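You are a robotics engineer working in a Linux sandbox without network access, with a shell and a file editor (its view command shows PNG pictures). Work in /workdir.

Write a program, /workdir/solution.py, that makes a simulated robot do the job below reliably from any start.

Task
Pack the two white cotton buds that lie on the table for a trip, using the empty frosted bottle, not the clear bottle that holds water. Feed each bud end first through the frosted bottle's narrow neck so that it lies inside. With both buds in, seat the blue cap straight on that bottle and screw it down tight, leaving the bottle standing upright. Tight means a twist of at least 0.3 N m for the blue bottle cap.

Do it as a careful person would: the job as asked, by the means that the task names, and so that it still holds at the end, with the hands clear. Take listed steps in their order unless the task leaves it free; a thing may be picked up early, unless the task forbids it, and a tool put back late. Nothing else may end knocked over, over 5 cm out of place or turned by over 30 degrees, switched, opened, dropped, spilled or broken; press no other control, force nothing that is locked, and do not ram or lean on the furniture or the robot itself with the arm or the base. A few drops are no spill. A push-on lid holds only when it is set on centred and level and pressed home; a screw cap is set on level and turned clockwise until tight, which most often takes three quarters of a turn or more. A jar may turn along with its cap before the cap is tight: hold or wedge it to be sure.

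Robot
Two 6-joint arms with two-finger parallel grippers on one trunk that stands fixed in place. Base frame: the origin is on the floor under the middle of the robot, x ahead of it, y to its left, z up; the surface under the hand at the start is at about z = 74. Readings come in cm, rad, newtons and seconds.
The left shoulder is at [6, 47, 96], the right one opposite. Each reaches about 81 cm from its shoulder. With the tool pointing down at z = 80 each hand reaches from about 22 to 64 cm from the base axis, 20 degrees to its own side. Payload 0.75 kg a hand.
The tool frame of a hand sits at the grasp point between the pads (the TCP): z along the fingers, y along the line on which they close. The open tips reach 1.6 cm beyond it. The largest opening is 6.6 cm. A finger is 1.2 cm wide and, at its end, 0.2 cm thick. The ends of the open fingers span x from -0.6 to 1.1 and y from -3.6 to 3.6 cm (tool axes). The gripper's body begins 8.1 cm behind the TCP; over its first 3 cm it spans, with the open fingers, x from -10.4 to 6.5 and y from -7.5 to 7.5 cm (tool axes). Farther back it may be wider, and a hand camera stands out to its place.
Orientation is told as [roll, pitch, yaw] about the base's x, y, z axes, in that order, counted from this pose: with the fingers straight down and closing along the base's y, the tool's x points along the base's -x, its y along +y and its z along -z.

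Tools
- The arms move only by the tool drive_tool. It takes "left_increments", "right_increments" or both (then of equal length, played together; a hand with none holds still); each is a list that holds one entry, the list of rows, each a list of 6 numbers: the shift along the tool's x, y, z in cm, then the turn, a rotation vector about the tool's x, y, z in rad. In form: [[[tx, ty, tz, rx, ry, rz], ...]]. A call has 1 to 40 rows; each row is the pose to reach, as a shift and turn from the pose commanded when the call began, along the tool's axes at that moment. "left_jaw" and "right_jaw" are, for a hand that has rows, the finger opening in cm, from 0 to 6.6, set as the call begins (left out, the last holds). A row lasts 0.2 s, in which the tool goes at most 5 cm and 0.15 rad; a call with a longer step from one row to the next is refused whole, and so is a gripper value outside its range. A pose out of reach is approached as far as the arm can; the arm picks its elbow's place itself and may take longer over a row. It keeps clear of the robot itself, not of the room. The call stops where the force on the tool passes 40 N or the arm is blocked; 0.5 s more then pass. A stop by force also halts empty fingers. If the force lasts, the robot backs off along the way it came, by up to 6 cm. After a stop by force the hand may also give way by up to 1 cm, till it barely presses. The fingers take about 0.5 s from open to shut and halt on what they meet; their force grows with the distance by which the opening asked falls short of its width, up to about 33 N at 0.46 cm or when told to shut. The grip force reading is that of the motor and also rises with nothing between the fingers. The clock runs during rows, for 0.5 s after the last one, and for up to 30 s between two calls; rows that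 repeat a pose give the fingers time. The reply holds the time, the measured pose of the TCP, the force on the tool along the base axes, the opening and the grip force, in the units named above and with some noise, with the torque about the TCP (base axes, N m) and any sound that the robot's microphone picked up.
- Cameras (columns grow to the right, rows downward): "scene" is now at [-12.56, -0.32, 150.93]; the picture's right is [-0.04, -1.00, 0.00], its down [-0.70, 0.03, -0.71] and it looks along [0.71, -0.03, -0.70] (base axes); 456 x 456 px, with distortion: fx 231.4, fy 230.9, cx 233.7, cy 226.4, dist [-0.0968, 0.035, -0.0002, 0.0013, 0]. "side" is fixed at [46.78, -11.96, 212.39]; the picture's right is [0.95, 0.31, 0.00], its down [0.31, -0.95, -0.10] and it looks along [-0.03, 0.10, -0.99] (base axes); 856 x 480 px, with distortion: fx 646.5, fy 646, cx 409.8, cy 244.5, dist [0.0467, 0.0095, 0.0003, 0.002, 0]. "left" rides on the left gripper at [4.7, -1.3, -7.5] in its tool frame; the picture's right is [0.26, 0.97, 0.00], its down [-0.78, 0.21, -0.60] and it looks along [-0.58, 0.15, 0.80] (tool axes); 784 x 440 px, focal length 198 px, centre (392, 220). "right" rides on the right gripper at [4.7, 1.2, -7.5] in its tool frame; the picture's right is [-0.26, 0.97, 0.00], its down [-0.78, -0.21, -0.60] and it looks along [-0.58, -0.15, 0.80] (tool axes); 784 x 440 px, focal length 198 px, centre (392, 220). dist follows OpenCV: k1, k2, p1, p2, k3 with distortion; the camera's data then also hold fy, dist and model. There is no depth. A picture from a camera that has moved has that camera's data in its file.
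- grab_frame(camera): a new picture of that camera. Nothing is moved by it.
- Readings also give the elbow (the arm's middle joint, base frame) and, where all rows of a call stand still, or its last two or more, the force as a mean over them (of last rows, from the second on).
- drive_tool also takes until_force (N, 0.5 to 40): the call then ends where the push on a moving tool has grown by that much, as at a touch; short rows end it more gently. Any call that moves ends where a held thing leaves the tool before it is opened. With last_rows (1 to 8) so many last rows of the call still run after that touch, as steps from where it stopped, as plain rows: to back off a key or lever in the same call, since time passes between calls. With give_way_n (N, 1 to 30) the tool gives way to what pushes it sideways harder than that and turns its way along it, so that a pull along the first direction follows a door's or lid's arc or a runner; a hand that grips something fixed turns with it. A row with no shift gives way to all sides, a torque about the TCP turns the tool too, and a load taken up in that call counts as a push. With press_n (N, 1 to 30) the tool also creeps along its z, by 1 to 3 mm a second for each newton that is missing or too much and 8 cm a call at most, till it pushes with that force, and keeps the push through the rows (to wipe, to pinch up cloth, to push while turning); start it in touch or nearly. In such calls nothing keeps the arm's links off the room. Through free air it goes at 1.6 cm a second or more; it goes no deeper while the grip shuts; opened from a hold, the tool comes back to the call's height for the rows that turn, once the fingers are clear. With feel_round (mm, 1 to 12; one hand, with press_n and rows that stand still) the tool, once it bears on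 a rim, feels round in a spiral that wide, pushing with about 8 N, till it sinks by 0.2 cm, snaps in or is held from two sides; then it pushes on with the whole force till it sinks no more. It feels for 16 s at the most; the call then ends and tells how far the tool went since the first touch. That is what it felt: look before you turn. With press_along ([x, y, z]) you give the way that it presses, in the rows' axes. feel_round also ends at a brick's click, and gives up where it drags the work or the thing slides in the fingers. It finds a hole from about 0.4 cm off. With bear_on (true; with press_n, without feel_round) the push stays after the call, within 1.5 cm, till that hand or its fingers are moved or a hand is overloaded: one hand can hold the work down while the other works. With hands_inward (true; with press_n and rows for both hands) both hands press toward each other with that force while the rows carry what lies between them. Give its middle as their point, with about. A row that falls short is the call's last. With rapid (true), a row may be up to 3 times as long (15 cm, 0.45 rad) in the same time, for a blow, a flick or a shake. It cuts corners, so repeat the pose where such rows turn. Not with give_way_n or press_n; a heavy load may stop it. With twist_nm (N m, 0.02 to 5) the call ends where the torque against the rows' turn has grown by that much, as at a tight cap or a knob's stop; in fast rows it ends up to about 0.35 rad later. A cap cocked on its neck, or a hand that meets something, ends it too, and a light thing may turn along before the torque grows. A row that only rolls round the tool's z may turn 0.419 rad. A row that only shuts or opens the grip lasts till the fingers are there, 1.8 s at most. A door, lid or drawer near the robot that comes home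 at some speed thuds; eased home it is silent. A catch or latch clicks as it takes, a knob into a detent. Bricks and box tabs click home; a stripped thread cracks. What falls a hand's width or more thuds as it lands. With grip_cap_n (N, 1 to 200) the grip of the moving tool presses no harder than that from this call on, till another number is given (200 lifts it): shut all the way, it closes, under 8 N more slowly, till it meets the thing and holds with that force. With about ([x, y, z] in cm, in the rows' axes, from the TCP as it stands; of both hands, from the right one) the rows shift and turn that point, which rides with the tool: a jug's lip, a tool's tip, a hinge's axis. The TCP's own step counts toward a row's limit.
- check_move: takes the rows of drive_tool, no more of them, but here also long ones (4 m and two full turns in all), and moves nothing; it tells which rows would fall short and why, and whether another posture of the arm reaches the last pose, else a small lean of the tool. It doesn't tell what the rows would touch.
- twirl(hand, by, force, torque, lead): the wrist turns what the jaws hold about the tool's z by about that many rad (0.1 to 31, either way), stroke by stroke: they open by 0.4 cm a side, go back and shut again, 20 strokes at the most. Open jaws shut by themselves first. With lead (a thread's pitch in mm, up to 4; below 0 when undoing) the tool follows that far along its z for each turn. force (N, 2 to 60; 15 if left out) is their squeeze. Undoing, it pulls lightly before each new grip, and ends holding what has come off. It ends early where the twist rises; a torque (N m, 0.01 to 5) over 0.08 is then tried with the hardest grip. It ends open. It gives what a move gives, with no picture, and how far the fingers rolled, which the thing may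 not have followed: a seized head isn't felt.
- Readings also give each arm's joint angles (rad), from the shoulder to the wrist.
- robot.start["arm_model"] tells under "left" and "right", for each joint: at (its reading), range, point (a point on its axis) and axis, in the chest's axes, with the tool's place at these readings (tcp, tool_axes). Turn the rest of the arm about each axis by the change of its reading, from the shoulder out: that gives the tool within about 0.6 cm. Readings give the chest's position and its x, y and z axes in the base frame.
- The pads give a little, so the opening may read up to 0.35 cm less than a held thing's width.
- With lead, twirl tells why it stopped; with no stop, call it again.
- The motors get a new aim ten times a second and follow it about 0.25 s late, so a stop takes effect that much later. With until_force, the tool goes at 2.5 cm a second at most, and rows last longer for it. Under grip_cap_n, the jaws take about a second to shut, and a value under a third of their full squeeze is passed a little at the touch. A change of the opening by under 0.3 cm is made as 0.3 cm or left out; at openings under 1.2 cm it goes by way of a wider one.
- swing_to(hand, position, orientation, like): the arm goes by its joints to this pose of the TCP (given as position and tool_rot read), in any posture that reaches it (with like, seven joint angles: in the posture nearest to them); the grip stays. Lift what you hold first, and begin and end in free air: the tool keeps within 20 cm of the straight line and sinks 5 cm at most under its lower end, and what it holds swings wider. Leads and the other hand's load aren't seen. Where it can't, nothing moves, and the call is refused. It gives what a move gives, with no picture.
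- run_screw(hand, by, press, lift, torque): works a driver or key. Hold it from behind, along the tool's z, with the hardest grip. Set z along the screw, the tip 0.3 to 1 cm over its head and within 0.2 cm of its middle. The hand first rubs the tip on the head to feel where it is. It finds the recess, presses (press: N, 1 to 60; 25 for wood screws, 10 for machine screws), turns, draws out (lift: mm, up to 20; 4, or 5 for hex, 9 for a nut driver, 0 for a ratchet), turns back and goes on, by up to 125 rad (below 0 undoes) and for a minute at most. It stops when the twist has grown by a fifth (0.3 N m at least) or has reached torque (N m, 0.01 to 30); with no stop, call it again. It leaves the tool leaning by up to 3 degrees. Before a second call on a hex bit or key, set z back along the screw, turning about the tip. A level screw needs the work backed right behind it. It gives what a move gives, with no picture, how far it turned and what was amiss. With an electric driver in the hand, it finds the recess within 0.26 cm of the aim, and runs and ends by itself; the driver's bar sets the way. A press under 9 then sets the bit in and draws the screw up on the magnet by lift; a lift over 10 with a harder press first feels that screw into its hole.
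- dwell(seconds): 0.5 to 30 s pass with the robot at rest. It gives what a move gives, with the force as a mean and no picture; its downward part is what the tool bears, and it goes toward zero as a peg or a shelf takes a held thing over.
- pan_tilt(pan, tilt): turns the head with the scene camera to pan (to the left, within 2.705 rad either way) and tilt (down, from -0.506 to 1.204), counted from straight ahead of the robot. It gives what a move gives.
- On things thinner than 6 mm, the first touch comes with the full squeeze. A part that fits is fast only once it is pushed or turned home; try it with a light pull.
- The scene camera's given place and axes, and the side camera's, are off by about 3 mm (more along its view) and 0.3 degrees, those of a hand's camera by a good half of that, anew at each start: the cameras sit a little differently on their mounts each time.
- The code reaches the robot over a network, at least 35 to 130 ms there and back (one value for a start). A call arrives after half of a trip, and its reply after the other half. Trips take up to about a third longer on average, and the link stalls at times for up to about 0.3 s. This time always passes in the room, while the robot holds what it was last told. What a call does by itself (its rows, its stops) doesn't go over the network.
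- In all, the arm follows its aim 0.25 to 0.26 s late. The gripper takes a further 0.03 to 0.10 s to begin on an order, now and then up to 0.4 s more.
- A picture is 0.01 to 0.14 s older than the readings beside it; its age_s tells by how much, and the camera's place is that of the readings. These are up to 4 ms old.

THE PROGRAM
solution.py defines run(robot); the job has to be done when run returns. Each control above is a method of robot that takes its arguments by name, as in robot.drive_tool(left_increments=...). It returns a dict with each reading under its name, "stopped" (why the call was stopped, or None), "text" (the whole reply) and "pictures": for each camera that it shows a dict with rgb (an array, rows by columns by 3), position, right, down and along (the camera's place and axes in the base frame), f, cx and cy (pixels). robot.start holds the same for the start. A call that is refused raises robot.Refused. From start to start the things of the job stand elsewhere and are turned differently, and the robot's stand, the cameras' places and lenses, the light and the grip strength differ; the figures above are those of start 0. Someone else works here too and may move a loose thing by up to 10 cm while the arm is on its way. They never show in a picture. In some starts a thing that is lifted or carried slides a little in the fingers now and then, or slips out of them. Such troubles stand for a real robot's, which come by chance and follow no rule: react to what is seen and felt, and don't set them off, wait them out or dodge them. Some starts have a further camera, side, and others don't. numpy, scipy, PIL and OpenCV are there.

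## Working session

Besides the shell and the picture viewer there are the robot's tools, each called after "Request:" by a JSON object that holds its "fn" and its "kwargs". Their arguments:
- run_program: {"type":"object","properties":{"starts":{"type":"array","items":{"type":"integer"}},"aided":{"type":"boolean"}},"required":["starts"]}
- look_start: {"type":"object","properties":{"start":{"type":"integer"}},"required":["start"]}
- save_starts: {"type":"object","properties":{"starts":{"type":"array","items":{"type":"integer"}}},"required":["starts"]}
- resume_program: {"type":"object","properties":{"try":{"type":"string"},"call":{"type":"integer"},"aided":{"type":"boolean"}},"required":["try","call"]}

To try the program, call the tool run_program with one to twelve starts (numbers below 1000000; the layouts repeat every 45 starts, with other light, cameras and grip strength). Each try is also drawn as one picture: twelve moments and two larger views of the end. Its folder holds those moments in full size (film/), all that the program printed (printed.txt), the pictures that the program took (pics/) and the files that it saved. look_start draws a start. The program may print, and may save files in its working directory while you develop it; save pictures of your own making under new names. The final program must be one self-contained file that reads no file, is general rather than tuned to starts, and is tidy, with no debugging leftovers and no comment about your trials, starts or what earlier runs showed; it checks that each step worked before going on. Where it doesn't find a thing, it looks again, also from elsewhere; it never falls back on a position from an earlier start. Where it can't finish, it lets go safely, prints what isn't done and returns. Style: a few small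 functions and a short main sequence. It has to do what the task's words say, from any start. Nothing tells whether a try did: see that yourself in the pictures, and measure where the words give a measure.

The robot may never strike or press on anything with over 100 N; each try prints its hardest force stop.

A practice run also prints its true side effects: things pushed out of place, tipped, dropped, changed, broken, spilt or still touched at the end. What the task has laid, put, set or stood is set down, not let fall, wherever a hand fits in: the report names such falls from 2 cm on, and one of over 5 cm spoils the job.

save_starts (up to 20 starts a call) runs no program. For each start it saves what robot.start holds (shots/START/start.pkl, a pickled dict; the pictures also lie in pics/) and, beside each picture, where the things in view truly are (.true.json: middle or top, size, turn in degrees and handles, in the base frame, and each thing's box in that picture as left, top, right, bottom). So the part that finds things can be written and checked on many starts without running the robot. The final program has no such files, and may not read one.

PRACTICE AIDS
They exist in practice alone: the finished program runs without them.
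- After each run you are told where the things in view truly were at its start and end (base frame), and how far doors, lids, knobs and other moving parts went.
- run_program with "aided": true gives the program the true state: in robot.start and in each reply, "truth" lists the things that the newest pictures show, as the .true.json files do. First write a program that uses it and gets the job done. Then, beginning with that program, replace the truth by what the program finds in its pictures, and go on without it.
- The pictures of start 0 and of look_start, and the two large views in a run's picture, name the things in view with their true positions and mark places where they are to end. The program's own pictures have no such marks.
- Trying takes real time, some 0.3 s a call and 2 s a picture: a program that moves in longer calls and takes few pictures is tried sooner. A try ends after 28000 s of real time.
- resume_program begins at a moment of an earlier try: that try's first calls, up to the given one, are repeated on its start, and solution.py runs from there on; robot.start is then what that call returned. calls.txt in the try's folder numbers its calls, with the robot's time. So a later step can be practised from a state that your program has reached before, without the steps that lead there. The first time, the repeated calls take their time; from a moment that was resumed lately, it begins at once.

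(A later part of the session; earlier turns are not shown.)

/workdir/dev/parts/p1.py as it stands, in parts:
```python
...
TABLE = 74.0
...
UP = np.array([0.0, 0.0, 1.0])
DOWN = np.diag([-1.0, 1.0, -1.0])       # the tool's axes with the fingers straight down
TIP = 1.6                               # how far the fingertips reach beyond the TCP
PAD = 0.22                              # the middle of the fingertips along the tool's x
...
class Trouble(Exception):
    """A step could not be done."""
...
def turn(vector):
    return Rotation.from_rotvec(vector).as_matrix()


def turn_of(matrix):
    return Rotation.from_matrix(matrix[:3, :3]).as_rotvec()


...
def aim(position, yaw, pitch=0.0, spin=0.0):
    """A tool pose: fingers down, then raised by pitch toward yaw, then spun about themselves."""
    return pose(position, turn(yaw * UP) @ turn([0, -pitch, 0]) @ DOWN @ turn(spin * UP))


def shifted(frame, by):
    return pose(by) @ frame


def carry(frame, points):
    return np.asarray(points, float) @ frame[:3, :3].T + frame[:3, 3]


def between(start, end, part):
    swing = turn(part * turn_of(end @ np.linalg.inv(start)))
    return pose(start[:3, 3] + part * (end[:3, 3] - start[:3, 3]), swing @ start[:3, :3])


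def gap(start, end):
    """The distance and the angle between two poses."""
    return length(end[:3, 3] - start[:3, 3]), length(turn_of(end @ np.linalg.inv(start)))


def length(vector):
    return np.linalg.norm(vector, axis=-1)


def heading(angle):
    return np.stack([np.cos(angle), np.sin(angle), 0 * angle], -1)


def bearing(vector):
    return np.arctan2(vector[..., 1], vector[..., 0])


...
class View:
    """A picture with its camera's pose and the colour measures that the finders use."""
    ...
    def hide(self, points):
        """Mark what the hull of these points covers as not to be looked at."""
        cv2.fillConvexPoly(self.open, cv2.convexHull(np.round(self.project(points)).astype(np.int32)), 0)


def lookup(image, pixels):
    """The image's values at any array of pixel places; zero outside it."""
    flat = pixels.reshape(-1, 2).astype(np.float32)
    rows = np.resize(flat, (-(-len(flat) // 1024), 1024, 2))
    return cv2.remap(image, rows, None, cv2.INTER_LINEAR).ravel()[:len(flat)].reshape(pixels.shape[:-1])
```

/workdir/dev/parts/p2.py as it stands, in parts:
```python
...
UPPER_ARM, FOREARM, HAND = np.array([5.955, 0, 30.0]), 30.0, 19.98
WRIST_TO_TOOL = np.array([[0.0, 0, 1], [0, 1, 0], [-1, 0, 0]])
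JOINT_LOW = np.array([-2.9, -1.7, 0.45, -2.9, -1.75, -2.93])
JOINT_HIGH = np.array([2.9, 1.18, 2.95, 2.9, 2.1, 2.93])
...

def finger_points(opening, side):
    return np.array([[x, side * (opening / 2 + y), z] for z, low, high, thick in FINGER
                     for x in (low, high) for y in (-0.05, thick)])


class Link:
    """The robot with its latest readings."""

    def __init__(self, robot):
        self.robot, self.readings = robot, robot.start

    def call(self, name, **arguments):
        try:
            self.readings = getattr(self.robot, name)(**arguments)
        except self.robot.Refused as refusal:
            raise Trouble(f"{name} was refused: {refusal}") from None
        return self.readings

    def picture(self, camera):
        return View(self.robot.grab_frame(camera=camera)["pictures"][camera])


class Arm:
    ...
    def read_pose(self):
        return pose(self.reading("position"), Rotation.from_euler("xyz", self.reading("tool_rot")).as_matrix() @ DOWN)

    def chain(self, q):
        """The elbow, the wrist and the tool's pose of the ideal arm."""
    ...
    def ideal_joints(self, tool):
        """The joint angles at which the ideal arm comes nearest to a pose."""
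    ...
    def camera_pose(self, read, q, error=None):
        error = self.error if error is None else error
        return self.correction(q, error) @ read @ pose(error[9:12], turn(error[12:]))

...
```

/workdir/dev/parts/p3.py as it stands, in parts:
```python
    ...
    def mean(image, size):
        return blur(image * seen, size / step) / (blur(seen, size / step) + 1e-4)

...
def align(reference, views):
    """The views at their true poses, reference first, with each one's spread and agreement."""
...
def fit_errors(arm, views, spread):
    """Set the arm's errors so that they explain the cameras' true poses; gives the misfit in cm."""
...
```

```bash
cd /workdir/dev; cat > t_cal.py <<'EOF'
import pickle,sys,time,types
exec(''.join(open(f'parts/p{i}.py').read() for i in (1,2,3,4)))
np.set_printoptions(suppress=True,linewidth=220,precision=2)
def load(s):
    L=pickle.load(open(f'/workdir/runs/006_start{s}/log.pkl','rb'))
    st=pickle.load(open(f'/workdir/shots/{s%45}/start.pkl','rb'))
    link=Link(types.SimpleNamespace(start=st)); arms={n:Arm(link,n) for n in('left','right')}
    V=[]
    for n,k,r in L:
        if 'left_position' in r: link.readings=r
        if n=='grab_frame':
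            for c,p in r['pictures'].items():
                v=View(p); v.name=c; v.truth=r.get('truth')
                if c in arms:
                    a=arms[c]; v.read,v.joints,v.tool=v.pose,a.joints,a.pose
                    for side in (1,-1):
                        pts=carry(v.tool,finger_points(a.opening,side))
                        for i in range(0,len(pts)-4,4): v.hide(pts[i:i+8])
                V.append(v)
    return arms,V
if __name__=='__main__':
  for s in map(int,sys.argv[1:]):
    arms,V=load(s); ref=V[1]
    t=time.time(); full,sp,ag=align(ref,V[2:26]); print(s,'all',round(time.time()-t),ag)
    for sub in ([0,1,2,4,8,10],[1,2,4,5,8,10],[0,1,2,4,5,8,10]):
        idx=sub+[12+i for i in sub]
        t=time.time(); al,sp2,ag=align(ref,[V[2+i] for i in idx]); n=len(sub)
        for k,name in enumerate(('left','right')):
            a=arms[name]; a.error=np.zeros(15)
            m=fit_errors(a,al[1+k*n:1+(k+1)*n],sp2[1+k*n:1+(k+1)*n])
            E=np.array([[*(a.camera_pose(v.read,v.joints)[:3,3]-v.eye),*np.degrees(turn_of(a.camera_pose(v.read,v.joints)@np.linalg.inv(v.pose)))] for v in full[1+12*k:13+12*k]])
            print('  ',sub,name,round(time.time()-t),round(m,3),'mean',E.mean(0),'sd',E.std(0),'minag',ag.min().round(2))
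EOF
OMP_NUM_THREADS=1 python t_cal.py 0 19 61 > /tmp/o1.txt 2>&1 & OMP_NUM_THREADS=1 python t_cal.py 6 33 100 > /tmp/o2.txt 2>&1; wait; cat /tmp/o1.txt /tmp/o2.txt
```

```text
0 all 14 [0.85 0.92 0.92 0.89 0.9  0.93 0.9  0.88 0.91 0.91 0.93 0.91 0.92 0.79 0.89 0.89 0.89 0.88 0.88 0.85 0.79 0.88 0.83 0.78 0.86]
   [0, 1, 2, 4, 8, 10] left 7 0.095 mean [-0.01  0.07 -0.   -0.03  0.01 -0.03] sd [0.08 0.07 0.05 0.11 0.09 0.1 ] minag 0.77
   [0, 1, 2, 4, 8, 10] right 7 0.047 mean [ 0.03  0.1  -0.01 -0.04  0.06 -0.01] sd [0.05 0.09 0.05 0.12 0.06 0.03] minag 0.77
   [1, 2, 4, 5, 8, 10] left 7 0.095 mean [-0.02  0.08 -0.01 -0.05  0.09  0.02] sd [0.07 0.07 0.05 0.14 0.09 0.12] minag 0.77
   [1, 2, 4, 5, 8, 10] right 7 0.044 mean [-0.04  0.13 -0.05 -0.05  0.09 -0.01] sd [0.05 0.09 0.04 0.11 0.05 0.03] minag 0.77
   [0, 1, 2, 4, 5, 8, 10] left 8 0.095 mean [ 0.01  0.05  0.01 -0.03  0.02  0.01] sd [0.06 0.06 0.04 0.13 0.09 0.11] minag 0.78
   [0, 1, 2, 4, 5, 8, 10] right 8 0.043 mean [ 0.01  0.09 -0.02 -0.05  0.06 -0.  ] sd [0.04 0.09 0.04 0.12 0.06 0.03] minag 0.78
19 all 14 [0.86 0.92 0.91 0.93 0.89 0.92 0.88 0.88 0.92 0.93 0.9  0.94 0.92 0.88 0.93 0.93 0.94 0.91 0.93 0.9  0.79 0.91 0.93 0.92 0.93]
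   [0, 1, 2, 4, 8, 10] left 7 0.103 mean [ 0.06  0.05  0.03  0.   -0.02  0.02] sd [0.1  0.09 0.06 0.14 0.1  0.12] minag 0.86
   [0, 1, 2, 4, 8, 10] right 7 0.062 mean [ 0.05 -0.01 -0.   -0.04  0.02  0.01] sd [0.06 0.05 0.02 0.06 0.05 0.03] minag 0.86
   [1, 2, 4, 5, 8, 10] left 7 0.074 mean [ 0.03  0.04  0.03 -0.04  0.02  0.  ] sd [0.09 0.1  0.06 0.14 0.12 0.12] minag 0.86
   [1, 2, 4, 5, 8, 10] right 8 0.048 mean [ 0.01 -0.03 -0.01 -0.05  0.05  0.01] sd [0.06 0.06 0.02 0.06 0.05 0.03] minag 0.86
   [0, 1, 2, 4, 5, 8, 10] left 8 0.095 mean [ 0.05  0.04  0.04 -0.02 -0.01 -0.02] sd [0.1  0.09 0.07 0.15 0.1  0.11] minag 0.86
   [0, 1, 2, 4, 5, 8, 10] right 8 0.055 mean [ 0.03 -0.01 -0.01 -0.05  0.02  0.01] sd [0.06 0.06 0.02 0.07 0.05 0.03] minag 0.86
61 all 14 [0.9  0.93 0.94 0.93 0.91 0.95 0.92 0.91 0.93 0.91 0.94 0.92 0.93 0.86 0.95 0.94 0.96 0.93 0.94 0.89 0.83 0.92 0.89 0.91 0.94]
   [0, 1, 2, 4, 8, 10] left 7 0.079 mean [-0.06  0.04 -0.07  0.02  0.02 -0.02] sd [0.1  0.07 0.09 0.1  0.04 0.02] minag 0.85
   [0, 1, 2, 4, 8, 10] right 7 0.062 mean [ 0.02  0.03  0.02  0.02  0.01 -0.04] sd [0.08 0.04 0.06 0.11 0.06 0.07] minag 0.85
   [1, 2, 4, 5, 8, 10] left 7 0.064 mean [-0.03  0.05 -0.07  0.06  0.08 -0.04] sd [0.09 0.06 0.08 0.1  0.04 0.03] minag 0.89
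   [1, 2, 4, 5, 8, 10] right 7 0.064 mean [-0.03  0.04  0.    0.04  0.04 -0.04] sd [0.08 0.04 0.05 0.11 0.05 0.06] minag 0.89
   [0, 1, 2, 4, 5, 8, 10] left 8 0.068 mean [-0.03  0.03 -0.05  0.03  0.03 -0.02] sd [0.07 0.05 0.07 0.1  0.04 0.02] minag 0.85
   [0, 1, 2, 4, 5, 8, 10] right 8 0.05 mean [-0.    0.02  0.01  0.02  0.01 -0.03] sd [0.07 0.04 0.05 0.11 0.05 0.06] minag 0.85
6 all 14 [0.75 0.91 0.9  0.87 0.87 0.89 0.86 0.86 0.89 0.89 0.9  0.91 0.88 0.86 0.93 0.94 0.95 0.9  0.91 0.9  0.83 0.87 0.9  0.89 0.94]
   [0, 1, 2, 4, 8, 10] left 7 0.093 mean [ 0.02  0.02  0.   -0.08 -0.01  0.03] sd [0.13 0.12 0.09 0.19 0.11 0.25] minag 0.75
   [0, 1, 2, 4, 8, 10] right 7 0.085 mean [ 0.05 -0.01  0.02  0.02  0.02  0.02] sd [0.12 0.08 0.07 0.06 0.09 0.13] minag 0.75
   [1, 2, 4, 5, 8, 10] left 7 0.163 mean [ 0.08 -0.07  0.06 -0.13 -0.03 -0.1 ] sd [0.16 0.12 0.12 0.37 0.11 0.23] minag 0.74
   [1, 2, 4, 5, 8, 10] right 7 0.092 mean [ 0.02 -0.06  0.01  0.03 -0.02 -0.08] sd [0.1  0.08 0.07 0.08 0.14 0.17] minag 0.74
   [0, 1, 2, 4, 5, 8, 10] left 9 0.146 mean [ 0.05 -0.05  0.05 -0.14 -0.01 -0.06] sd [0.15 0.12 0.12 0.34 0.1  0.23] minag 0.75
   [0, 1, 2, 4, 5, 8, 10] right 9 0.071 mean [ 0.02 -0.04  0.01  0.02 -0.02 -0.06] sd [0.1  0.07 0.06 0.07 0.13 0.16] minag 0.75
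33 all 14 [0.84 0.92 0.88 0.91 0.87 0.93 0.84 0.81 0.91 0.92 0.92 0.88 0.89 0.86 0.9  0.95 0.95 0.9  0.91 0.85 0.8  0.9  0.91 0.86 0.93]
   [0, 1, 2, 4, 8, 10] left 7 0.037 mean [-0.06 -0.07 -0.04  0.06  0.04 -0.  ] sd [0.05 0.05 0.06 0.13 0.07 0.05] minag 0.85
   [0, 1, 2, 4, 8, 10] right 7 0.069 mean [-0.03 -0.   -0.01 -0.05  0.06  0.03] sd [0.03 0.05 0.03 0.09 0.06 0.04] minag 0.85
   [1, 2, 4, 5, 8, 10] left 7 0.093 mean [-0.04 -0.07 -0.06  0.06  0.09 -0.01] sd [0.05 0.05 0.06 0.11 0.07 0.04] minag 0.83
   [1, 2, 4, 5, 8, 10] right 7 0.072 mean [-0.03  0.   -0.01 -0.07  0.07  0.04] sd [0.03 0.05 0.04 0.08 0.04 0.03] minag 0.83
   [0, 1, 2, 4, 5, 8, 10] left 8 0.052 mean [-0.04 -0.05 -0.04  0.05  0.05 -0.  ] sd [0.05 0.05 0.06 0.12 0.07 0.05] minag 0.84
   [0, 1, 2, 4, 5, 8, 10] right 9 0.068 mean [-0.03  0.01 -0.01 -0.05  0.05  0.02] sd [0.03 0.05 0.03 0.08 0.04 0.03] minag 0.84
100 all 15 [0.84 0.94 0.94 0.93 0.91 0.95 0.91 0.91 0.95 0.93 0.95 0.94 0.92 0.81 0.94 0.92 0.93 0.89 0.91 0.89 0.77 0.9  0.86 0.87 0.89]
   [0, 1, 2, 4, 8, 10] left 7 0.023 mean [-0.02 -0.   -0.01 -0.    0.02  0.  ] sd [0.03 0.03 0.01 0.05 0.04 0.01] minag 0.81
   [0, 1, 2, 4, 8, 10] right 7 0.03 mean [-0.01  0.01 -0.02 -0.02  0.04  0.01] sd [0.02 0.04 0.02 0.07 0.04 0.04] minag 0.81
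   [1, 2, 4, 5, 8, 10] left 7 0.028 mean [-0.02  0.   -0.03 -0.03  0.05 -0.  ] sd [0.03 0.02 0.01 0.05 0.04 0.02] minag 0.83
   [1, 2, 4, 5, 8, 10] right 7 0.034 mean [-0.01  0.03 -0.02 -0.02  0.07  0.  ] sd [0.02 0.04 0.03 0.07 0.04 0.04] minag 0.83
   [0, 1, 2, 4, 5, 8, 10] left 8 0.025 mean [-0.02  0.01 -0.01 -0.01  0.02 -0.01] sd [0.03 0.03 0.01 0.04 0.03 0.01] minag 0.81
   [0, 1, 2, 4, 5, 8, 10] right 8 0.031 mean [-0.01  0.03 -0.01 -0.02  0.04 -0.01] sd [0.02 0.04 0.03 0.06 0.04 0.04] minag 0.81
```

```bash
cd /workdir/dev; cat > t_fk.py <<'EOF'
from t_cal import *
for s in (0,19):
    L=pickle.load(open(f'/workdir/runs/006_start{s}/log.pkl','rb'))
    st=pickle.load(open(f'/workdir/shots/{s%45}/start.pkl','rb'))
    link=Link(types.SimpleNamespace(start=st)); a=Arm(link,'left'); D=[]
    for n,k,r in L:
        if 'left_position' in r:
            link.readings=r; D.append(np.r_[(a.ideal_joints(a.read_pose())-a.joints)*1000, a.chain(a.joints)[2][:3,3]-a.read_pose()[:3,3]])
    D=np.array(D); print(D[2:14]); print(np.median(D,0),np.median(abs(D),0))
print(r['text']); print(r['left_position'], r['left_joint angles'], r['left_tool_rot'])
import json
for s in range(45):
    T=[x for c in ('scene','side','left','right') for x in json.load(open(f'/workdir/shots/{s}/pics/000_{c}.true.json'))['things']] if 1 else 0
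    o={}
    for x in T: o.setdefault(x['name'],set()).add((*x['centre'][:2],)+((x['yaw'],) if 'bud' in x['name'] else ()))
    print(s,*[sorted(o.get(n,[])) for n in ('frosted bottle','blue bottle cap','cotton bud')])
EOF
python t_fk.py
```

```text
[[ -1.34   0.8    0.1    0.1   -0.31   0.04  -0.02  -0.04   0.03]
 [  0.67  -1.56   0.66   0.06  -0.51   0.66   0.02   0.02  -0.04]
 [  0.49  -1.13   0.04   0.07  -0.31   1.48   0.01   0.02  -0.04]
 [ -0.92  -0.55   0.65   0.49  -0.65   1.12  -0.03  -0.02  -0.01]
 [  0.85  -0.64   1.46  -1.04  -1.72  -0.11   0.01   0.02   0.01]
 [  1.16   0.51   0.39  -0.1   -0.01   1.84   0.05   0.04   0.04]
 [  0.47   0.32  -0.56  -0.37  -0.73   1.52   0.     0.03   0.  ]
 [  0.15   0.31  -0.08   1.88   1.09  -0.38   0.04   0.03   0.02]
 [  0.19  -0.53   1.3    0.78  -0.14  -0.25   0.04   0.01   0.02]
 [  0.9    0.47  -3.01  -2.66   3.63   3.25   0.01   0.01  -0.05]
 [  0.01  -0.44   0.59   1.13   0.37   1.06   0.03  -0.     0.  ]
 [ -2.09   0.5   -0.97 -35.31   0.23  34.34  -0.06  -0.02  -0.01]]
[-0.33 -0.29  0.53 -0.06 -0.73  0.09 -0.01 -0.01  0.  ] [0.91 0.55 0.7  0.19 0.9  0.66 0.02 0.02 0.02]
[[ 0.4  -0.73 -0.11  0.2  -1.56  0.43 -0.02  0.02 -0.02]
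 [-0.52 -0.57  0.08 -0.09 -0.92 -0.2  -0.02 -0.01 -0.02]
 [ 0.45  0.13 -0.59 -0.06  0.04  0.76 -0.    0.02 -0.01]
 [-0.56  0.89 -0.73  0.51  0.26  1.48 -0.02 -0.    0.02]
 [-0.36  0.81 -2.62  0.48  2.22 -0.33 -0.01  0.   -0.04]
 [ 0.98  0.64 -1.74 -2.73  1.7   2.77  0.01 -0.01 -0.01]
 [ 0.68 -2.27  5.1  -1.54 -4.15  0.78 -0.    0.01  0.02]
 [ 1.4  -0.05 -1.44 -0.84  0.51  2.75  0.02  0.06 -0.05]
 [ 0.64 -0.1  -2.2   1.35  1.47 -0.12  0.02  0.06 -0.07]
 [-0.09  0.6  -0.08  0.84  0.46 -0.74  0.01  0.    0.04]
 [ 0.61 -0.14  1.38 -0.2  -0.42  0.83  0.04  0.01  0.04]
 [ 0.88 -0.22  0.62  8.22  1.14 -7.16  0.04  0.01  0.04]]
[-0.14 -0.15 -0.04 -0.1  -0.48  0.76 -0.01 -0.   -0.01] [0.53 0.6  0.59 0.15 0.82 1.09 0.01 0.01 0.02]
takenTraceback (most recent call last):
  File "/workdir/dev/t_fk.py", line 10, in <module>
    print(r['text']); print(r['left_position'], r['left_joint angles'], r['left_tool_rot'])
                            ~^^^^^^^^^^^^^^^^^
KeyError: 'left_position'
```

```bash
cd /workdir/dev; cat > t_lay.py <<'EOF'
import json,glob,numpy as np
def layout(s):
    T=[x for f in glob.glob(f'/workdir/shots/{s}/pics/*.true.json') for x in json.load(open(f))['things']]
    o={}
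    for x in T: o.setdefault(x['name'],set()).add((*x['centre'][:2],)+((x['yaw'],) if 'bud' in x['name'] else ()))
    return [sorted(o.get(n,[])) for n in ('frosted bottle','blue bottle cap','cotton bud')]
if __name__=='__main__':
  for s in range(45): print(s,*layout(s))
EOF
python t_lay.py; cat /workdir/runs/006_start0/printed.txt | head -30 | cut -c1-250
```

```text
0 [(62.5, -16.5)] [(50.8, -18.0)] [(48.7, -3.8, 92.0), (53.5, 16.1, 40.0)]
1 [(49.0, -9.7)] [(53.4, -18.0)] [(54.5, -0.5, 122.0), (58.2, 8.7, -145.0)]
2 [(54.3, 4.9)] [(49.7, -8.0)] [(42.1, 10.6, 109.0), (63.4, 27.8, -83.0)]
3 [(55.9, -2.8)] [(40.0, -14.3)] [(31.8, 18.3, 93.0), (45.0, -4.3, 40.0)]
4 [(40.0, -15.4)] [(31.2, -13.0)] [(30.8, 20.7, 158.0), (46.2, 15.2, 118.0)]
5 [(52.8, 1.4)] [(35.0, -3.4)] [(48.8, 28.3, 142.0), (49.2, 19.2, 78.0)]
6 [(51.4, 7.5)] [(36.9, -13.0)] [(29.2, 18.2, 129.0), (39.9, 10.3, -44.0)]
7 [(48.8, -16.6)] [(35.0, -26.0)] [(35.9, 11.9, -59.0), (48.2, -2.4, -111.0)]
8 [(30.9, -9.2)] [(27.6, -23.0)] [(25.9, 6.7, 94.0), (31.8, 16.2, 89.0)]
9 [(52.2, 0.8)] [(35.0, -0.6)] [(47.4, 25.3, 83.0), (51.0, 36.4, 76.0)]
10 [(44.3, -0.5)] [(25.4, -8.0)] [(34.0, 21.2, 70.0), (34.9, 12.4, 161.0)]
11 [(48.6, 2.0)] [(35.0, -5.7)] [(44.3, 19.3, -165.0), (48.8, 34.1, -100.0)]
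12 [(39.8, -9.4)] [(31.0, -13.0)] [(31.1, 19.2, -28.0), (33.4, 11.9, -96.0)]
13 [(50.5, -4.8)] [(40.0, -9.0)] [(31.8, 29.5, -37.0), (39.4, 7.9, 148.0)]
14 [(33.2, 1.0)] [(24.3, -13.0)] [(33.1, 13.0, -23.0), (33.3, 19.4, -147.0)]
15 [(40.7, 8.5)] [(35.0, -3.4)] [(44.8, 19.0, -148.0), (48.3, 24.9, -18.0)]
16 [(68.6, -17.0)] [] [(54.4, -2.8, -171.0), (59.1, 4.9, -5.0)]
17 [(44.6, -16.7)] [(35.0, -25.1)] [(28.1, -13.1, -142.0), (30.7, 5.1, 99.0)]
18 [(63.3, -6.6)] [] [(40.0, 10.5, 124.0), (49.3, -5.1, 120.0)]
19 [(37.3, 4.7)] [] [(31.0, 24.7, -10.0), (37.1, 33.9, -151.0)]
20 [(38.7, 5.5)] [(40.8, -13.0)] [(35.3, 22.0, -18.0), (47.3, 7.5, 172.0)]
21 [(46.5, 2.4)] [(40.0, 1.0)] [(47.2, 28.6, -152.0), (53.7, 15.6, -88.0)]
22 [(56.2, -6.3)] [(46.8, -13.0)] [(44.4, 20.3, 130.0), (48.1, 13.2, -156.0)]
23 [(50.8, -10.2)] [(35.0, -20.3)] [(33.0, -0.7, 170.0), (34.6, 22.2, -114.0)]
24 [(43.8, -21.7)] [(35.0, -27.1)] [(29.2, -15.0, -148.0), (44.8, 8.1, -71.0)]
25 [(61.0, -10.7)] [] [(51.6, 21.8, -72.0), (61.1, 10.1, 114.0)]
26 [(35.0, 10.2)] [] [(31.4, 24.1, -159.0), (41.6, 28.4, 144.0)]
27 [(26.0, -3.5)] [(29.9, -13.0)] [(30.7, 20.6, 51.0), (42.9, 7.9, 117.0)]
28 [(37.2, -10.9)] [(35.0, -30.4)] [(27.0, 1.2, -170.0), (44.3, -6.0, 89.0)]
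29 [(44.7, 1.6)] [(40.0, -7.8)] [(29.7, 6.1, -33.0), (44.7, 20.2, 150.0)]
30 [(50.9, 2.4)] [(35.0, -3.3)] [(32.5, 18.4, 127.0), (45.0, 35.7, -14.0)]
31 [(48.1, 8.2)] [(31.1, -13.0)] [(35.0, -0.1, 124.0), (42.9, 28.5, 28.0)]
32 [(43.7, 2.5)] [(35.0, -2.6)] [(30.8, 22.3, 77.0), (40.9, 33.0, -93.0)]
33 [(40.8, 7.2)] [(31.5, -8.0)] [(35.8, 17.0, 91.0), (39.3, 26.9, 150.0)]
34 [(51.8, 8.0)] [] [(32.8, 35.4, 24.0), (50.4, 24.0, -47.0)]
35 [(48.1, -13.3)] [(36.4, -13.0)] [(36.6, 14.3, 82.0), (44.2, 9.3, 97.0)]
36 [(51.4, 10.3)] [(40.0, -1.4)] [(33.5, 35.3, 24.0), (34.9, 12.2, 84.0)]
37 [(47.7, -3.8)] [(44.1, -16.7)] [(29.7, 16.7, 43.0), (42.9, 5.4, -32.0)]
38 [(41.2, 10.6)] [] [(31.3, 19.7, 42.0), (34.6, 40.6, -121.0)]
39 [(30.7, -4.0)] [(32.6, -18.0)] [(42.7, 23.6, 99.0), (44.9, 8.3, -68.0)]
40 [(30.0, 13.1)] [(35.0, -2.0)] [(45.0, 35.7, -39.0), (47.9, 13.4, 85.0)]
41 [(49.2, -3.0)] [(31.5, -18.0)] [(26.3, 16.5, -151.0), (29.4, 6.3, 40.0)]
42 [(31.5, -13.9)] [(35.0, -31.2)] [(25.3, 1.0, 158.0), (40.0, -7.3, -125.0)]
43 [(38.0, -14.6)] [(26.5, -13.0)] [(26.3, 17.1, 0.0), (27.4, 7.1, 72.0)]
44 [(41.8, -3.6)] [(35.0, -12.5)] [(32.4, 11.3, -124.0), (40.4, 27.7, -146.0)]
left 2.1 [ 0.   -0.25  1.63  0.    1.75  0.  ] lag [ -5. -27.   2.  -2.  -3.  -5.] [13.3, -0.8, 8.0] None []
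right 3.9 [ 0.   -0.25  1.63  0.    1.75  0.  ] lag [ -3. -30.   2.  -2.   2.  -3.] [14.3, 0.1, 5.8] None []
left 6.5 [ 0.5   0.15  1.58 -0.    1.41  0.  ] lag [  4.  -2. -12.  -0.  -9.  -2.] [-12.3, 7.3, -2.9] None []
left 9.4 [ 0.9   0.52  1.03  0.    1.6  -1.2 ] lag [  3.  -1. -22.   0.   7.  -4.] [-12.4, 16.1, -5.7] None []
left 13.4 [ 0.9   0.83  0.47 -0.    1.84  1.5 ] lag [  3. -29.   7.  -3.  -6.   6.] [10.2, -13.2, 5.8] None []
left 18.5 [ 0.6   0.48  1.12  0.    1.24 -2.6 ] lag [ -4. -46.  -0.   2.   0.  -5.] [20.1, -14.5, 3.3] None []
left 21.0 [ 0.8   0.48  1.17  0.    0.79 -2.8 ] lag [  2. -41.   2.   2. -12.  -2.] [10.9, -10.7, 1.8] None []
left 24.1 [ 0.9   0.32  1.64  0.   -0.12 -2.8 ] lag [  1. -45.   1. -54. -11.  55.] [13.1, -14.2, -2.0] None []
left 28.4 [ 0.8   0.48  1.45  1.12 -0.39 -3.63] lag [-3.000e+00 -5.000e+00 -1.300e+01  3.137e+03 -7.700e+02 -3.135e+03] [-9.4, 10.6, 2.1] None []
left 35.0 [ 0.6   0.48  1.45 -1.12 -0.39  3.63] lag [-3.000e+00 -4.900e+01 -1.000e+00 -3.153e+03 -7.770e+02  3.158e+03] [15.9, -12.2, -4.8] None []
left 39.8 [ 1.02  0.41  1.28 -0.52  0.8  -0.74] lag [  3. -44. -17.  -3.   5.  -4.] [4.4, -4.6, -4.2] None []
left 42.6 [0.6  0.32 1.34 0.   1.48 0.  ] lag [ -4. -40.  -2.   5.   9.   7.] [15.7, -11.7, 1.1] None []
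left 45.4 [ 0.35 -0.08  1.86 -0.    1.36  1.  ] lag [ -4. -33.   3.  -2.  -4.   3.] [12.6, -5.8, 2.1] None []
left 48.4 [ 0.75  0.43  1.22 -0.    1.78 -0.3 ] lag [ 3. -6. -9. -2. -1. -5.] [-14.6, 13.2, -4.5] None []
left 51.3 [ 0.   -0.25  1.63  0.    1.75  0.  ] lag [ -5. -30.   2.  -2.  -5.   7.] [12.4, -0.5, 8.6] None []
right 52.6 [ 0.5   0.15  1.58 -0.    1.41  0.  ] lag [  4.   2. -16.  -2.  -4.   2.] [-13.5, -7.6, -3.6] None []
right 55.5 [ 0.9   0.52  1.03 -0.    1.6   1.2 ] lag [  3.  -1. -20.  -2.   7.   6.] [-13.4, -18.1, -5.9] None []
right 59.6 [ 0.9   0.83  0.47 -0.    1.84 -1.5 ] lag [-1. -8. -8.  3.  1. -4.] [-3.0, -5.4, 0.4] None []
right 64.6 [0.6  0.48 1.12 0.   1.24 2.6 ] lag [ -2. -48.  -2.   0.  -2.   3.] [21.9, 14.9, 3.3] None []
right 67.1 [ 0.8   0.48  1.17 -0.    0.79  2.8 ] lag [  2. -41.   4.  -2. -14.   9.] [9.5, 10.0, 0.3] None []
right 70.2 [ 0.9   0.32  1.64 -0.   -0.12  2.8 ] lag [  3. -47.   3.  37. -15. -36.] [12.2, 15.8, -2.6] None []
right 74.5 [ 0.6   0.48  1.45 -1.12 -0.39  3.63] lag [-2.000e+00 -5.000e+00 -1.300e+01 -3.133e+03 -7.700e+02  3.135e+03] [-14.2, -9.0, 2.6] None []
right 81.0 [ 0.8   0.48  1.45  1.12 -0.39 -3.63] lag [    0.    -5.   -13.  3133.  -781. -3140.] [-11.4, -12.2, 1.9] None []
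right 85.9 [0.78 0.41 1.28 0.52 0.8  0.74] lag [ -1. -46. -17.   5.   5.   4.] [4.3, 5.2, -6.7] None []
right 88.7 [0.6  0.32 1.34 0.   1.48 0.  ] lag [ -4. -44.   0.  -3.   7.  -5.] [16.6, 12.6, 1.2] None []
right 91.5 [ 0.35 -0.08  1.86 -0.    1.36 -1.  ] lag [ -3. -35.   1.  -0.  -2.  -2.] [14.4, 6.6, 2.4] None []
right 94.5 [0.75 0.43 1.22 0.   1.78 0.3 ] lag [  3.  -1. -16.   0.   6.   5.] [-14.6, -13.7, -4.3] None []
right 97.4 [ 0.   -0.25  1.63  0.    1.75  0.  ] lag [ -3. -30.   2.   2.  -3.  -2.] [15.1, 1.2, 7.9] None []
right 99.1 [ 0.83  0.42  1.02 -0.    1.71  0.83] lag [  4.   0. -18.  -3.   0.   6.] [-13.3, -15.7, -7.6] None []
left 101.4 [ 0.44  0.14  1.99  1.35  0.97 -1.95] lag [ 3. -2. -1.  7. -5.  1.] [1.0, 0.7, 5.7] None []
```

```bash
cd /workdir/dev; python - <<'EOF'
s=open('parts/p2.py').read()
head=s[:s.index('class Link:')]
new='''# The hand as balls in the tool frame: (x, y, z, radius).
HAND_BALLS = np.array([(0.4, -2.8, -4.5, 2.7), (0.4, 2.8, -4.5, 2.7), (4.8, 0, -8.3, 2.6), (0, -5.2, -10, 2.9),
                       (0, 5.2, -10, 2.9), (0, 0, -10, 3.2), (-4.5, 0, -12, 3), (-7.8, 0, -11.5, 3.4),
                       (0, 0, -15, 3.8), (0, 0, -20, 3.8)])


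class Link:
    """The robot with its latest readings."""

    def __init__(self, robot):
        self.robot, self.readings = robot, robot.start

    def call(self, name, **arguments):
        try:
            self.readings = getattr(self.robot, name)(**arguments)
        except self.robot.Refused as refusal:
            raise Trouble(f"{name} was refused: {refusal}") from None
        return self.readings

    def picture(self, camera):
        return View(self.robot.grab_frame(camera=camera)["pictures"][camera])


class Arm:
    """One arm: its kinematics, its calibration, and moves that allow for sag and friction."""

    def __init__(self, link, name):
        self.link, self.name = link, name
        self.side = 1 if name == "right" else -1
        start = link.robot.start
        self.shoulder = np.add(start["arm_model"][name]["point"][1], start["chest position"])
        self.error = np.zeros(15)       # joint offsets, base shift, camera shift, camera turn
        self.aimed = self.joints        # the joint angles of the commanded pose

    def reading(self, key):
        return self.link.readings[f"{self.name}_{key}"]

    @property
    def opening(self):
        return self.reading("gripper_width")

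    @property
    def joints(self):
        return np.delete(self.reading("joint angles"), 2)

    def chain(self, q):
        """The elbow, the wrist and the tool's pose of the ideal arm."""
        upper = turn(self.side * q[0] * UP) @ turn([0, q[1], 0])
        fore = upper @ turn([0, q[2] - np.pi / 2, 0])
        hand = fore @ turn([self.side * q[3], 0, 0]) @ turn([0, q[4], 0]) @ turn([self.side * q[5], 0, 0])
        elbow = self.shoulder + upper @ UPPER_ARM
        wrist = elbow + FOREARM * fore[:, 0]
        return elbow, wrist, pose(wrist + HAND * hand[:, 0], hand @ WRIST_TO_TOOL)

    def correction(self, q, error):
        """What turns a pose as it is read into the true one."""
        return pose(error[6:9]) @ self.chain(q + error[:6])[2] @ np.linalg.inv(self.chain(q)[2])

    def camera_pose(self, read, q, error):
        return self.correction(q, error) @ read @ pose(error[9:12], turn(error[12:]))

    @property
    def pose(self):
        axes = Rotation.from_euler("xyz", self.reading("tool_rot")).as_matrix() @ DOWN
        return self.correction(self.joints, self.error) @ pose(self.reading("position"), axes)

    def solve(self, goal):
        """The joint readings that put the tool truly at the goal; a straight wrist is kept from rolling."""
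        wrist = goal[:3, 3] - HAND * goal[:3, 2] - self.shoulder - self.error[6:9]
        reach, upper = length(wrist), length(UPPER_ARM)
        lift = np.arctan2(wrist[2], length(wrist[:2]))
        at_shoulder, at_wrist = (np.arccos(np.clip((reach ** 2 + a * a - b * b) / (2 * reach * a), -1, 1))
                                 for a, b in ((upper, FOREARM), (FOREARM, upper)))
        lean, dip = np.arctan2(UPPER_ARM[2], UPPER_ARM[0]) - lift - at_shoulder, at_wrist - lift
        hand = (turn(bearing(wrist) * UP) @ turn([0, dip, 0])).T @ goal[:3, :3] @ WRIST_TO_TOOL.T
        _, across, up = hand[:, 0]
        roll = np.arctan2(-across * up, max(up * up, 0.04 - across * across))
        rest = turn([-roll, 0, 0]) @ hand
        q = [self.side * bearing(wrist), lean, dip - lean + np.pi / 2, self.side * roll,
             np.arctan2(-rest[2, 0], rest[0, 0]), self.side * np.arctan2(-rest[1, 2], rest[1, 1])]
        return q - self.error[:6]

    def reaches(self, goal):
        q = self.solve(goal)
        return bool(np.all(q > JOINT_LOW) and np.all(q < JOINT_HIGH))

    def toward(self, point):
        return bearing(point - self.shoulder - self.error[6:9])

    def distance(self, point):
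        return length((point - self.shoulder - self.error[6:9])[..., :2])

    def facing(self, point, pitch=0.0, spin=0.0):
        """A tool pose at the point that lies in the arm's own plane."""
        return aim(point, self.toward(point), pitch, spin)

    def balls(self, tool):
        """The arm and its hand as balls, with the tool at this pose."""
        elbow, wrist, _ = self.chain(self.solve(tool) + self.error[:6])
        limbs = np.r_[np.linspace(self.shoulder, elbow, 9), np.linspace(elbow, wrist, 11)] + self.error[6:9]
        return np.r_[carry(tool, HAND_BALLS[:, :3]), limbs], np.r_[HAND_BALLS[:, 3], [3.2] * len(limbs)]

    def slack(self, q):
        """How far each joint sags from its command, and how far friction holds it back."""
        elbow, wrist, tool = self.chain(q)
        e, w, t = (np.array([elbow, wrist, tool[:3, 3]]) - self.shoulder) @ heading(self.side * q[0]) / 100
        sag = [0, -7 * e - 35 * w - 11 * t, -22 * (w - e) - 1.5 * (t - e), 0, -10 * (t - w), 0]
        return np.array(sag) / 1000, np.array([2.5, 8 + 21 * t, 6.5, 2.5, 4, 3.5]) / 1000

    def drive(self, rows, jaw=None, **options):
        """Command a list of joint angles, one to a row."""
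        back = np.linalg.inv(self.chain(self.aimed)[2])
        steps = [back @ self.chain(q)[2] for q in rows]
        options[f"{self.name}_increments"] = [[[*step[:3, 3].tolist(), *turn_of(step).tolist()] for step in steps]]
        if jaw is not None:
            options[f"{self.name}_jaw"] = float(jaw)
        reply = self.link.call("drive_tool", **options)
        self.aimed = rows[-1]
        if reply["stopped"] or "press_n" in options:
            self.resync()
        return reply

    def resync(self):
        """Estimate the commanded pose after the robot has changed it by itself."""
        self.aimed = self.joints + self.slack(self.joints)[0]

    def grip(self, jaw, rows=5, **options):
        self.drive([self.aimed] * rows, jaw, **options)
        return self.opening

    def swing(self, goal):
        """Go by the joints, through free air."""
        q = self.solve(goal)
        sag, friction = self.slack(q)
        q = q + sag + friction * np.clip((q - self.joints) / 0.02, -1, 1)
        command = self.chain(q)[2]
        angles = Rotation.from_matrix(command[:3, :3] @ DOWN).as_euler("xyz")
        reply = self.link.call("swing_to", hand=self.name, position=command[:3, 3].tolist(),
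                               orientation=angles.tolist(), like=np.insert(q, 2, 0).tolist())
        self.aimed = q
        if reply["stopped"]:
            self.resync()
            raise Trouble(f"the {self.name} arm was stopped: {reply['stopped']}")

    def path(self, start, goal, count):
        """Poses on a straight line whose axes change evenly as seen from the arm's plane."""
        first, last = (turn(-self.toward(end[:3, 3]) * UP) @ end[:3, :3] for end in (start, goal))
        return [pose(place, turn(self.toward(place) * UP) @ turn(part * turn_of(last @ first.T)) @ first)
                for part, place in zip(np.linspace(0, 1, count + 1), np.linspace(start[:3, 3], goal[:3, 3], count + 1))]

    def line(self, goal, step=1.5, jaw=None):
        """Go in a straight line, step cm a row."""
        far, angle = gap(self.pose, goal)
        count = int(max(2, np.ceil(far / step), np.ceil(angle / 0.07)))
        path, rows = [self.solve(p) for p in self.path(self.pose, goal, count)], []
        sag, friction = self.slack(self.joints)
        drag = np.clip((self.aimed - self.joints - sag) / friction, -1, 1)
        for before, q in zip(path, path[1:]):
            sag, friction = self.slack(q)
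            drag = np.clip(drag + (q - before) / 0.002, -1, 1)
            rows.append(q + sag + friction * drag)
        for i in range(0, len(rows), 38):
            stopped = self.drive(rows[i:i + 38] + rows[-1:] * 2 * (i + 38 >= len(rows)), jaw)["stopped"]
            if stopped:
                raise Trouble(f"the {self.name} arm was stopped: {stopped}")
        note("line", self.name, goal[:3, 3], "err", self.pose[:3, 3] - goal[:3, 3], gap(self.pose, goal)[1], "q", self.joints)  # DBG

    def settle(self, goal, within=0.08, tries=6):
        """Close in on a pose nearby, winding each joint through its friction first."""
        for _ in range(tries):
            far, angle = gap(self.pose, goal)
            if far < within and angle < 0.012:
                break
            need = self.solve(goal) - self.solve(self.pose)
            sag, friction = self.slack(self.joints)
            way = np.sign(need) * (abs(need) > within * np.array([0.006, 0.006, 0.01, 0.02, 0.02, 0.04]))
            pull = (self.aimed - self.joints - sag) * way
            change = np.clip(need * abs(way) + way * np.maximum(0, 0.8 * friction - pull), -0.06, 0.06)
            self.drive([self.aimed + 0.5 * change] + [self.aimed + change] * 3)
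            note("  settle", self.pose[:3, 3] - goal[:3, 3], gap(self.pose, goal)[1], "need", need * 1000, "pull", pull * 1000, "fr", friction[1] * 1000)  # DBG
        return gap(self.pose, goal)[0]

    def go(self, goal, step=1.5, jaw=None, within=0.08):
        self.line(goal, step, jaw)
        if self.settle(goal, within) > 0.6:
            raise Trouble(f"the {self.name} hand did not get to its place")

    def above(self, goal, height=TRAVEL):
        """The pose over the goal at a height above the table, drawn in as far as the reach demands."""
        top = pose([*goal[:2, 3], max(goal[2, 3], TABLE + height)], goal[:3, :3])
        tops = [shifted(top, -back * heading(self.toward(goal[:3, 3]))) for back in range(16)]
        return next((p for p in tops if self.reaches(p)), top)

    def rise(self, jaw=None):
        if self.pose[2, 3] < TABLE + TRAVEL - 4:
            self.line(self.above(self.pose), 2.5, jaw)

    def travel(self, goal, jaw=None):
        """Go up, across at a safe height, and down to the goal."""
        self.rise()
        self.swing(self.above(goal))
        self.line(goal, 2.0, jaw)

    def look(self):
        """A picture from the hand's camera, with its true pose and the fingers masked."""
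        self.link.call("dwell", seconds=0.5)
        view = self.link.picture(self.name)
        view.read, view.joints, view.tool = view.pose, self.joints, self.pose
        view.pose = self.camera_pose(view.read, view.joints, self.error)
        for side in (1, -1):
            points = carry(view.tool, finger_points(self.opening, side))
            for i in range(0, len(points) - 4, 4):
                view.hide(points[i:i + 8])
        keep(view, self.name)  # DBG
        return view

    def polar(self, azimuth, radius, height, pitch=0.0, spin=0.0, skew=0.0):
        """A pose given from the arm's own shoulder; the same numbers suit both arms."""
        place = self.shoulder + radius * heading(self.side * azimuth)
        return aim([*place[:2], TABLE + height], self.side * (azimuth + skew), pitch, self.side * spin)

    def park(self):
        """Go to the arm's own side, out of the other's way and of the head's view."""
        rest = self.polar(0.0, 28, 38)
        if gap(self.pose, rest)[0] > 4:
            self.rise()
            self.swing(rest)


'''
open('parts/p2.py','w').write(head.rstrip('\n').replace('''

def finger_points''','''
@@BALLS@@

def finger_points''').replace('@@BALLS@@',new[:new.index('class Link')].strip('\n')+'\n').replace('\n\n# The hand as balls','\n# The hand as balls')+'\n\n\n'+new[new.index('class Link'):])
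s=open('parts/p1.py').read()
s=s.replace('''def between(start, end, part):
    swing = turn(part * turn_of(end @ np.linalg.inv(start)))
    return pose(start[:3, 3] + part * (end[:3, 3] - start[:3, 3]), swing @ start[:3, :3])


''','')
s=s.replace('''TIP = 1.6 ''','''TRAVEL = 29.0                           # the TCP's height over the table on long moves
TIP = 1.6 ''')
s=s.replace('''def bearing(vector):''','''def lack(value, wanted):
    return np.maximum(0, wanted - value)


def bearing(vector):''')
s=s.replace('''.astype(np.int32)), 0)
''','''.astype(np.int32)), 0)

    def hide_balls(self, middles, radii):
        corners = np.array([p for p in itertools.product((-1, 0, 1), repeat=3) if any(p)])
        for middle, radius in zip(middles, radii):
            if (middle - self.eye) @ self.pose[:3, 2] > radius + 1:
                self.hide(middle + radius * corners / length(corners)[:, None])
''')
open('parts/p1.py','w').write(s)
EOF
sed -n 1,30p parts/p2.py
```

```text
# ---------------------------------------------------------------- the arms

UPPER_ARM, FOREARM, HAND = np.array([5.955, 0, 30.0]), 30.0, 19.98
WRIST_TO_TOOL = np.array([[0.0, 0, 1], [0, 1, 0], [-1, 0, 0]])
JOINT_LOW = np.array([-2.9, -1.7, 0.45, -2.9, -1.75, -2.93])
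JOINT_HIGH = np.array([2.9, 1.18, 2.95, 2.9, 2.1, 2.93])
# A finger as slices: (z, least x, most x, thickness).
FINGER = [(1.7, -0.45, 0.9, 0.35), (-4.3, -1.7, 2.3, 1.4), (-5.7, -1.9, 3.0, 1.8), (-7.0, -1.9, 2.6, 2.2)]
# The hand as balls in the tool frame: (x, y, z, radius).
HAND_BALLS = np.array([(0.4, -2.8, -4.5, 2.7), (0.4, 2.8, -4.5, 2.7), (4.8, 0, -8.3, 2.6), (0, -5.2, -10, 2.9),
                       (0, 5.2, -10, 2.9), (0, 0, -10, 3.2), (-4.5, 0, -12, 3), (-7.8, 0, -11.5, 3.4),
                       (0, 0, -15, 3.8), (0, 0, -20, 3.8)])


def finger_points(opening, side):
    return np.array([[x, side * (opening / 2 + y), z] for z, low, high, thick in FINGER
                     for x in (low, high) for y in (-0.05, thick)])


class Link:
    """The robot with its latest readings."""

    def __init__(self, robot):
        self.robot, self.readings = robot, robot.start

    def call(self, name, **arguments):
        try:
            self.readings = getattr(self.robot, name)(**arguments)
        except self.robot.Refused as refusal:
            raise Trouble(f"{name} was refused: {refusal}") from None
```

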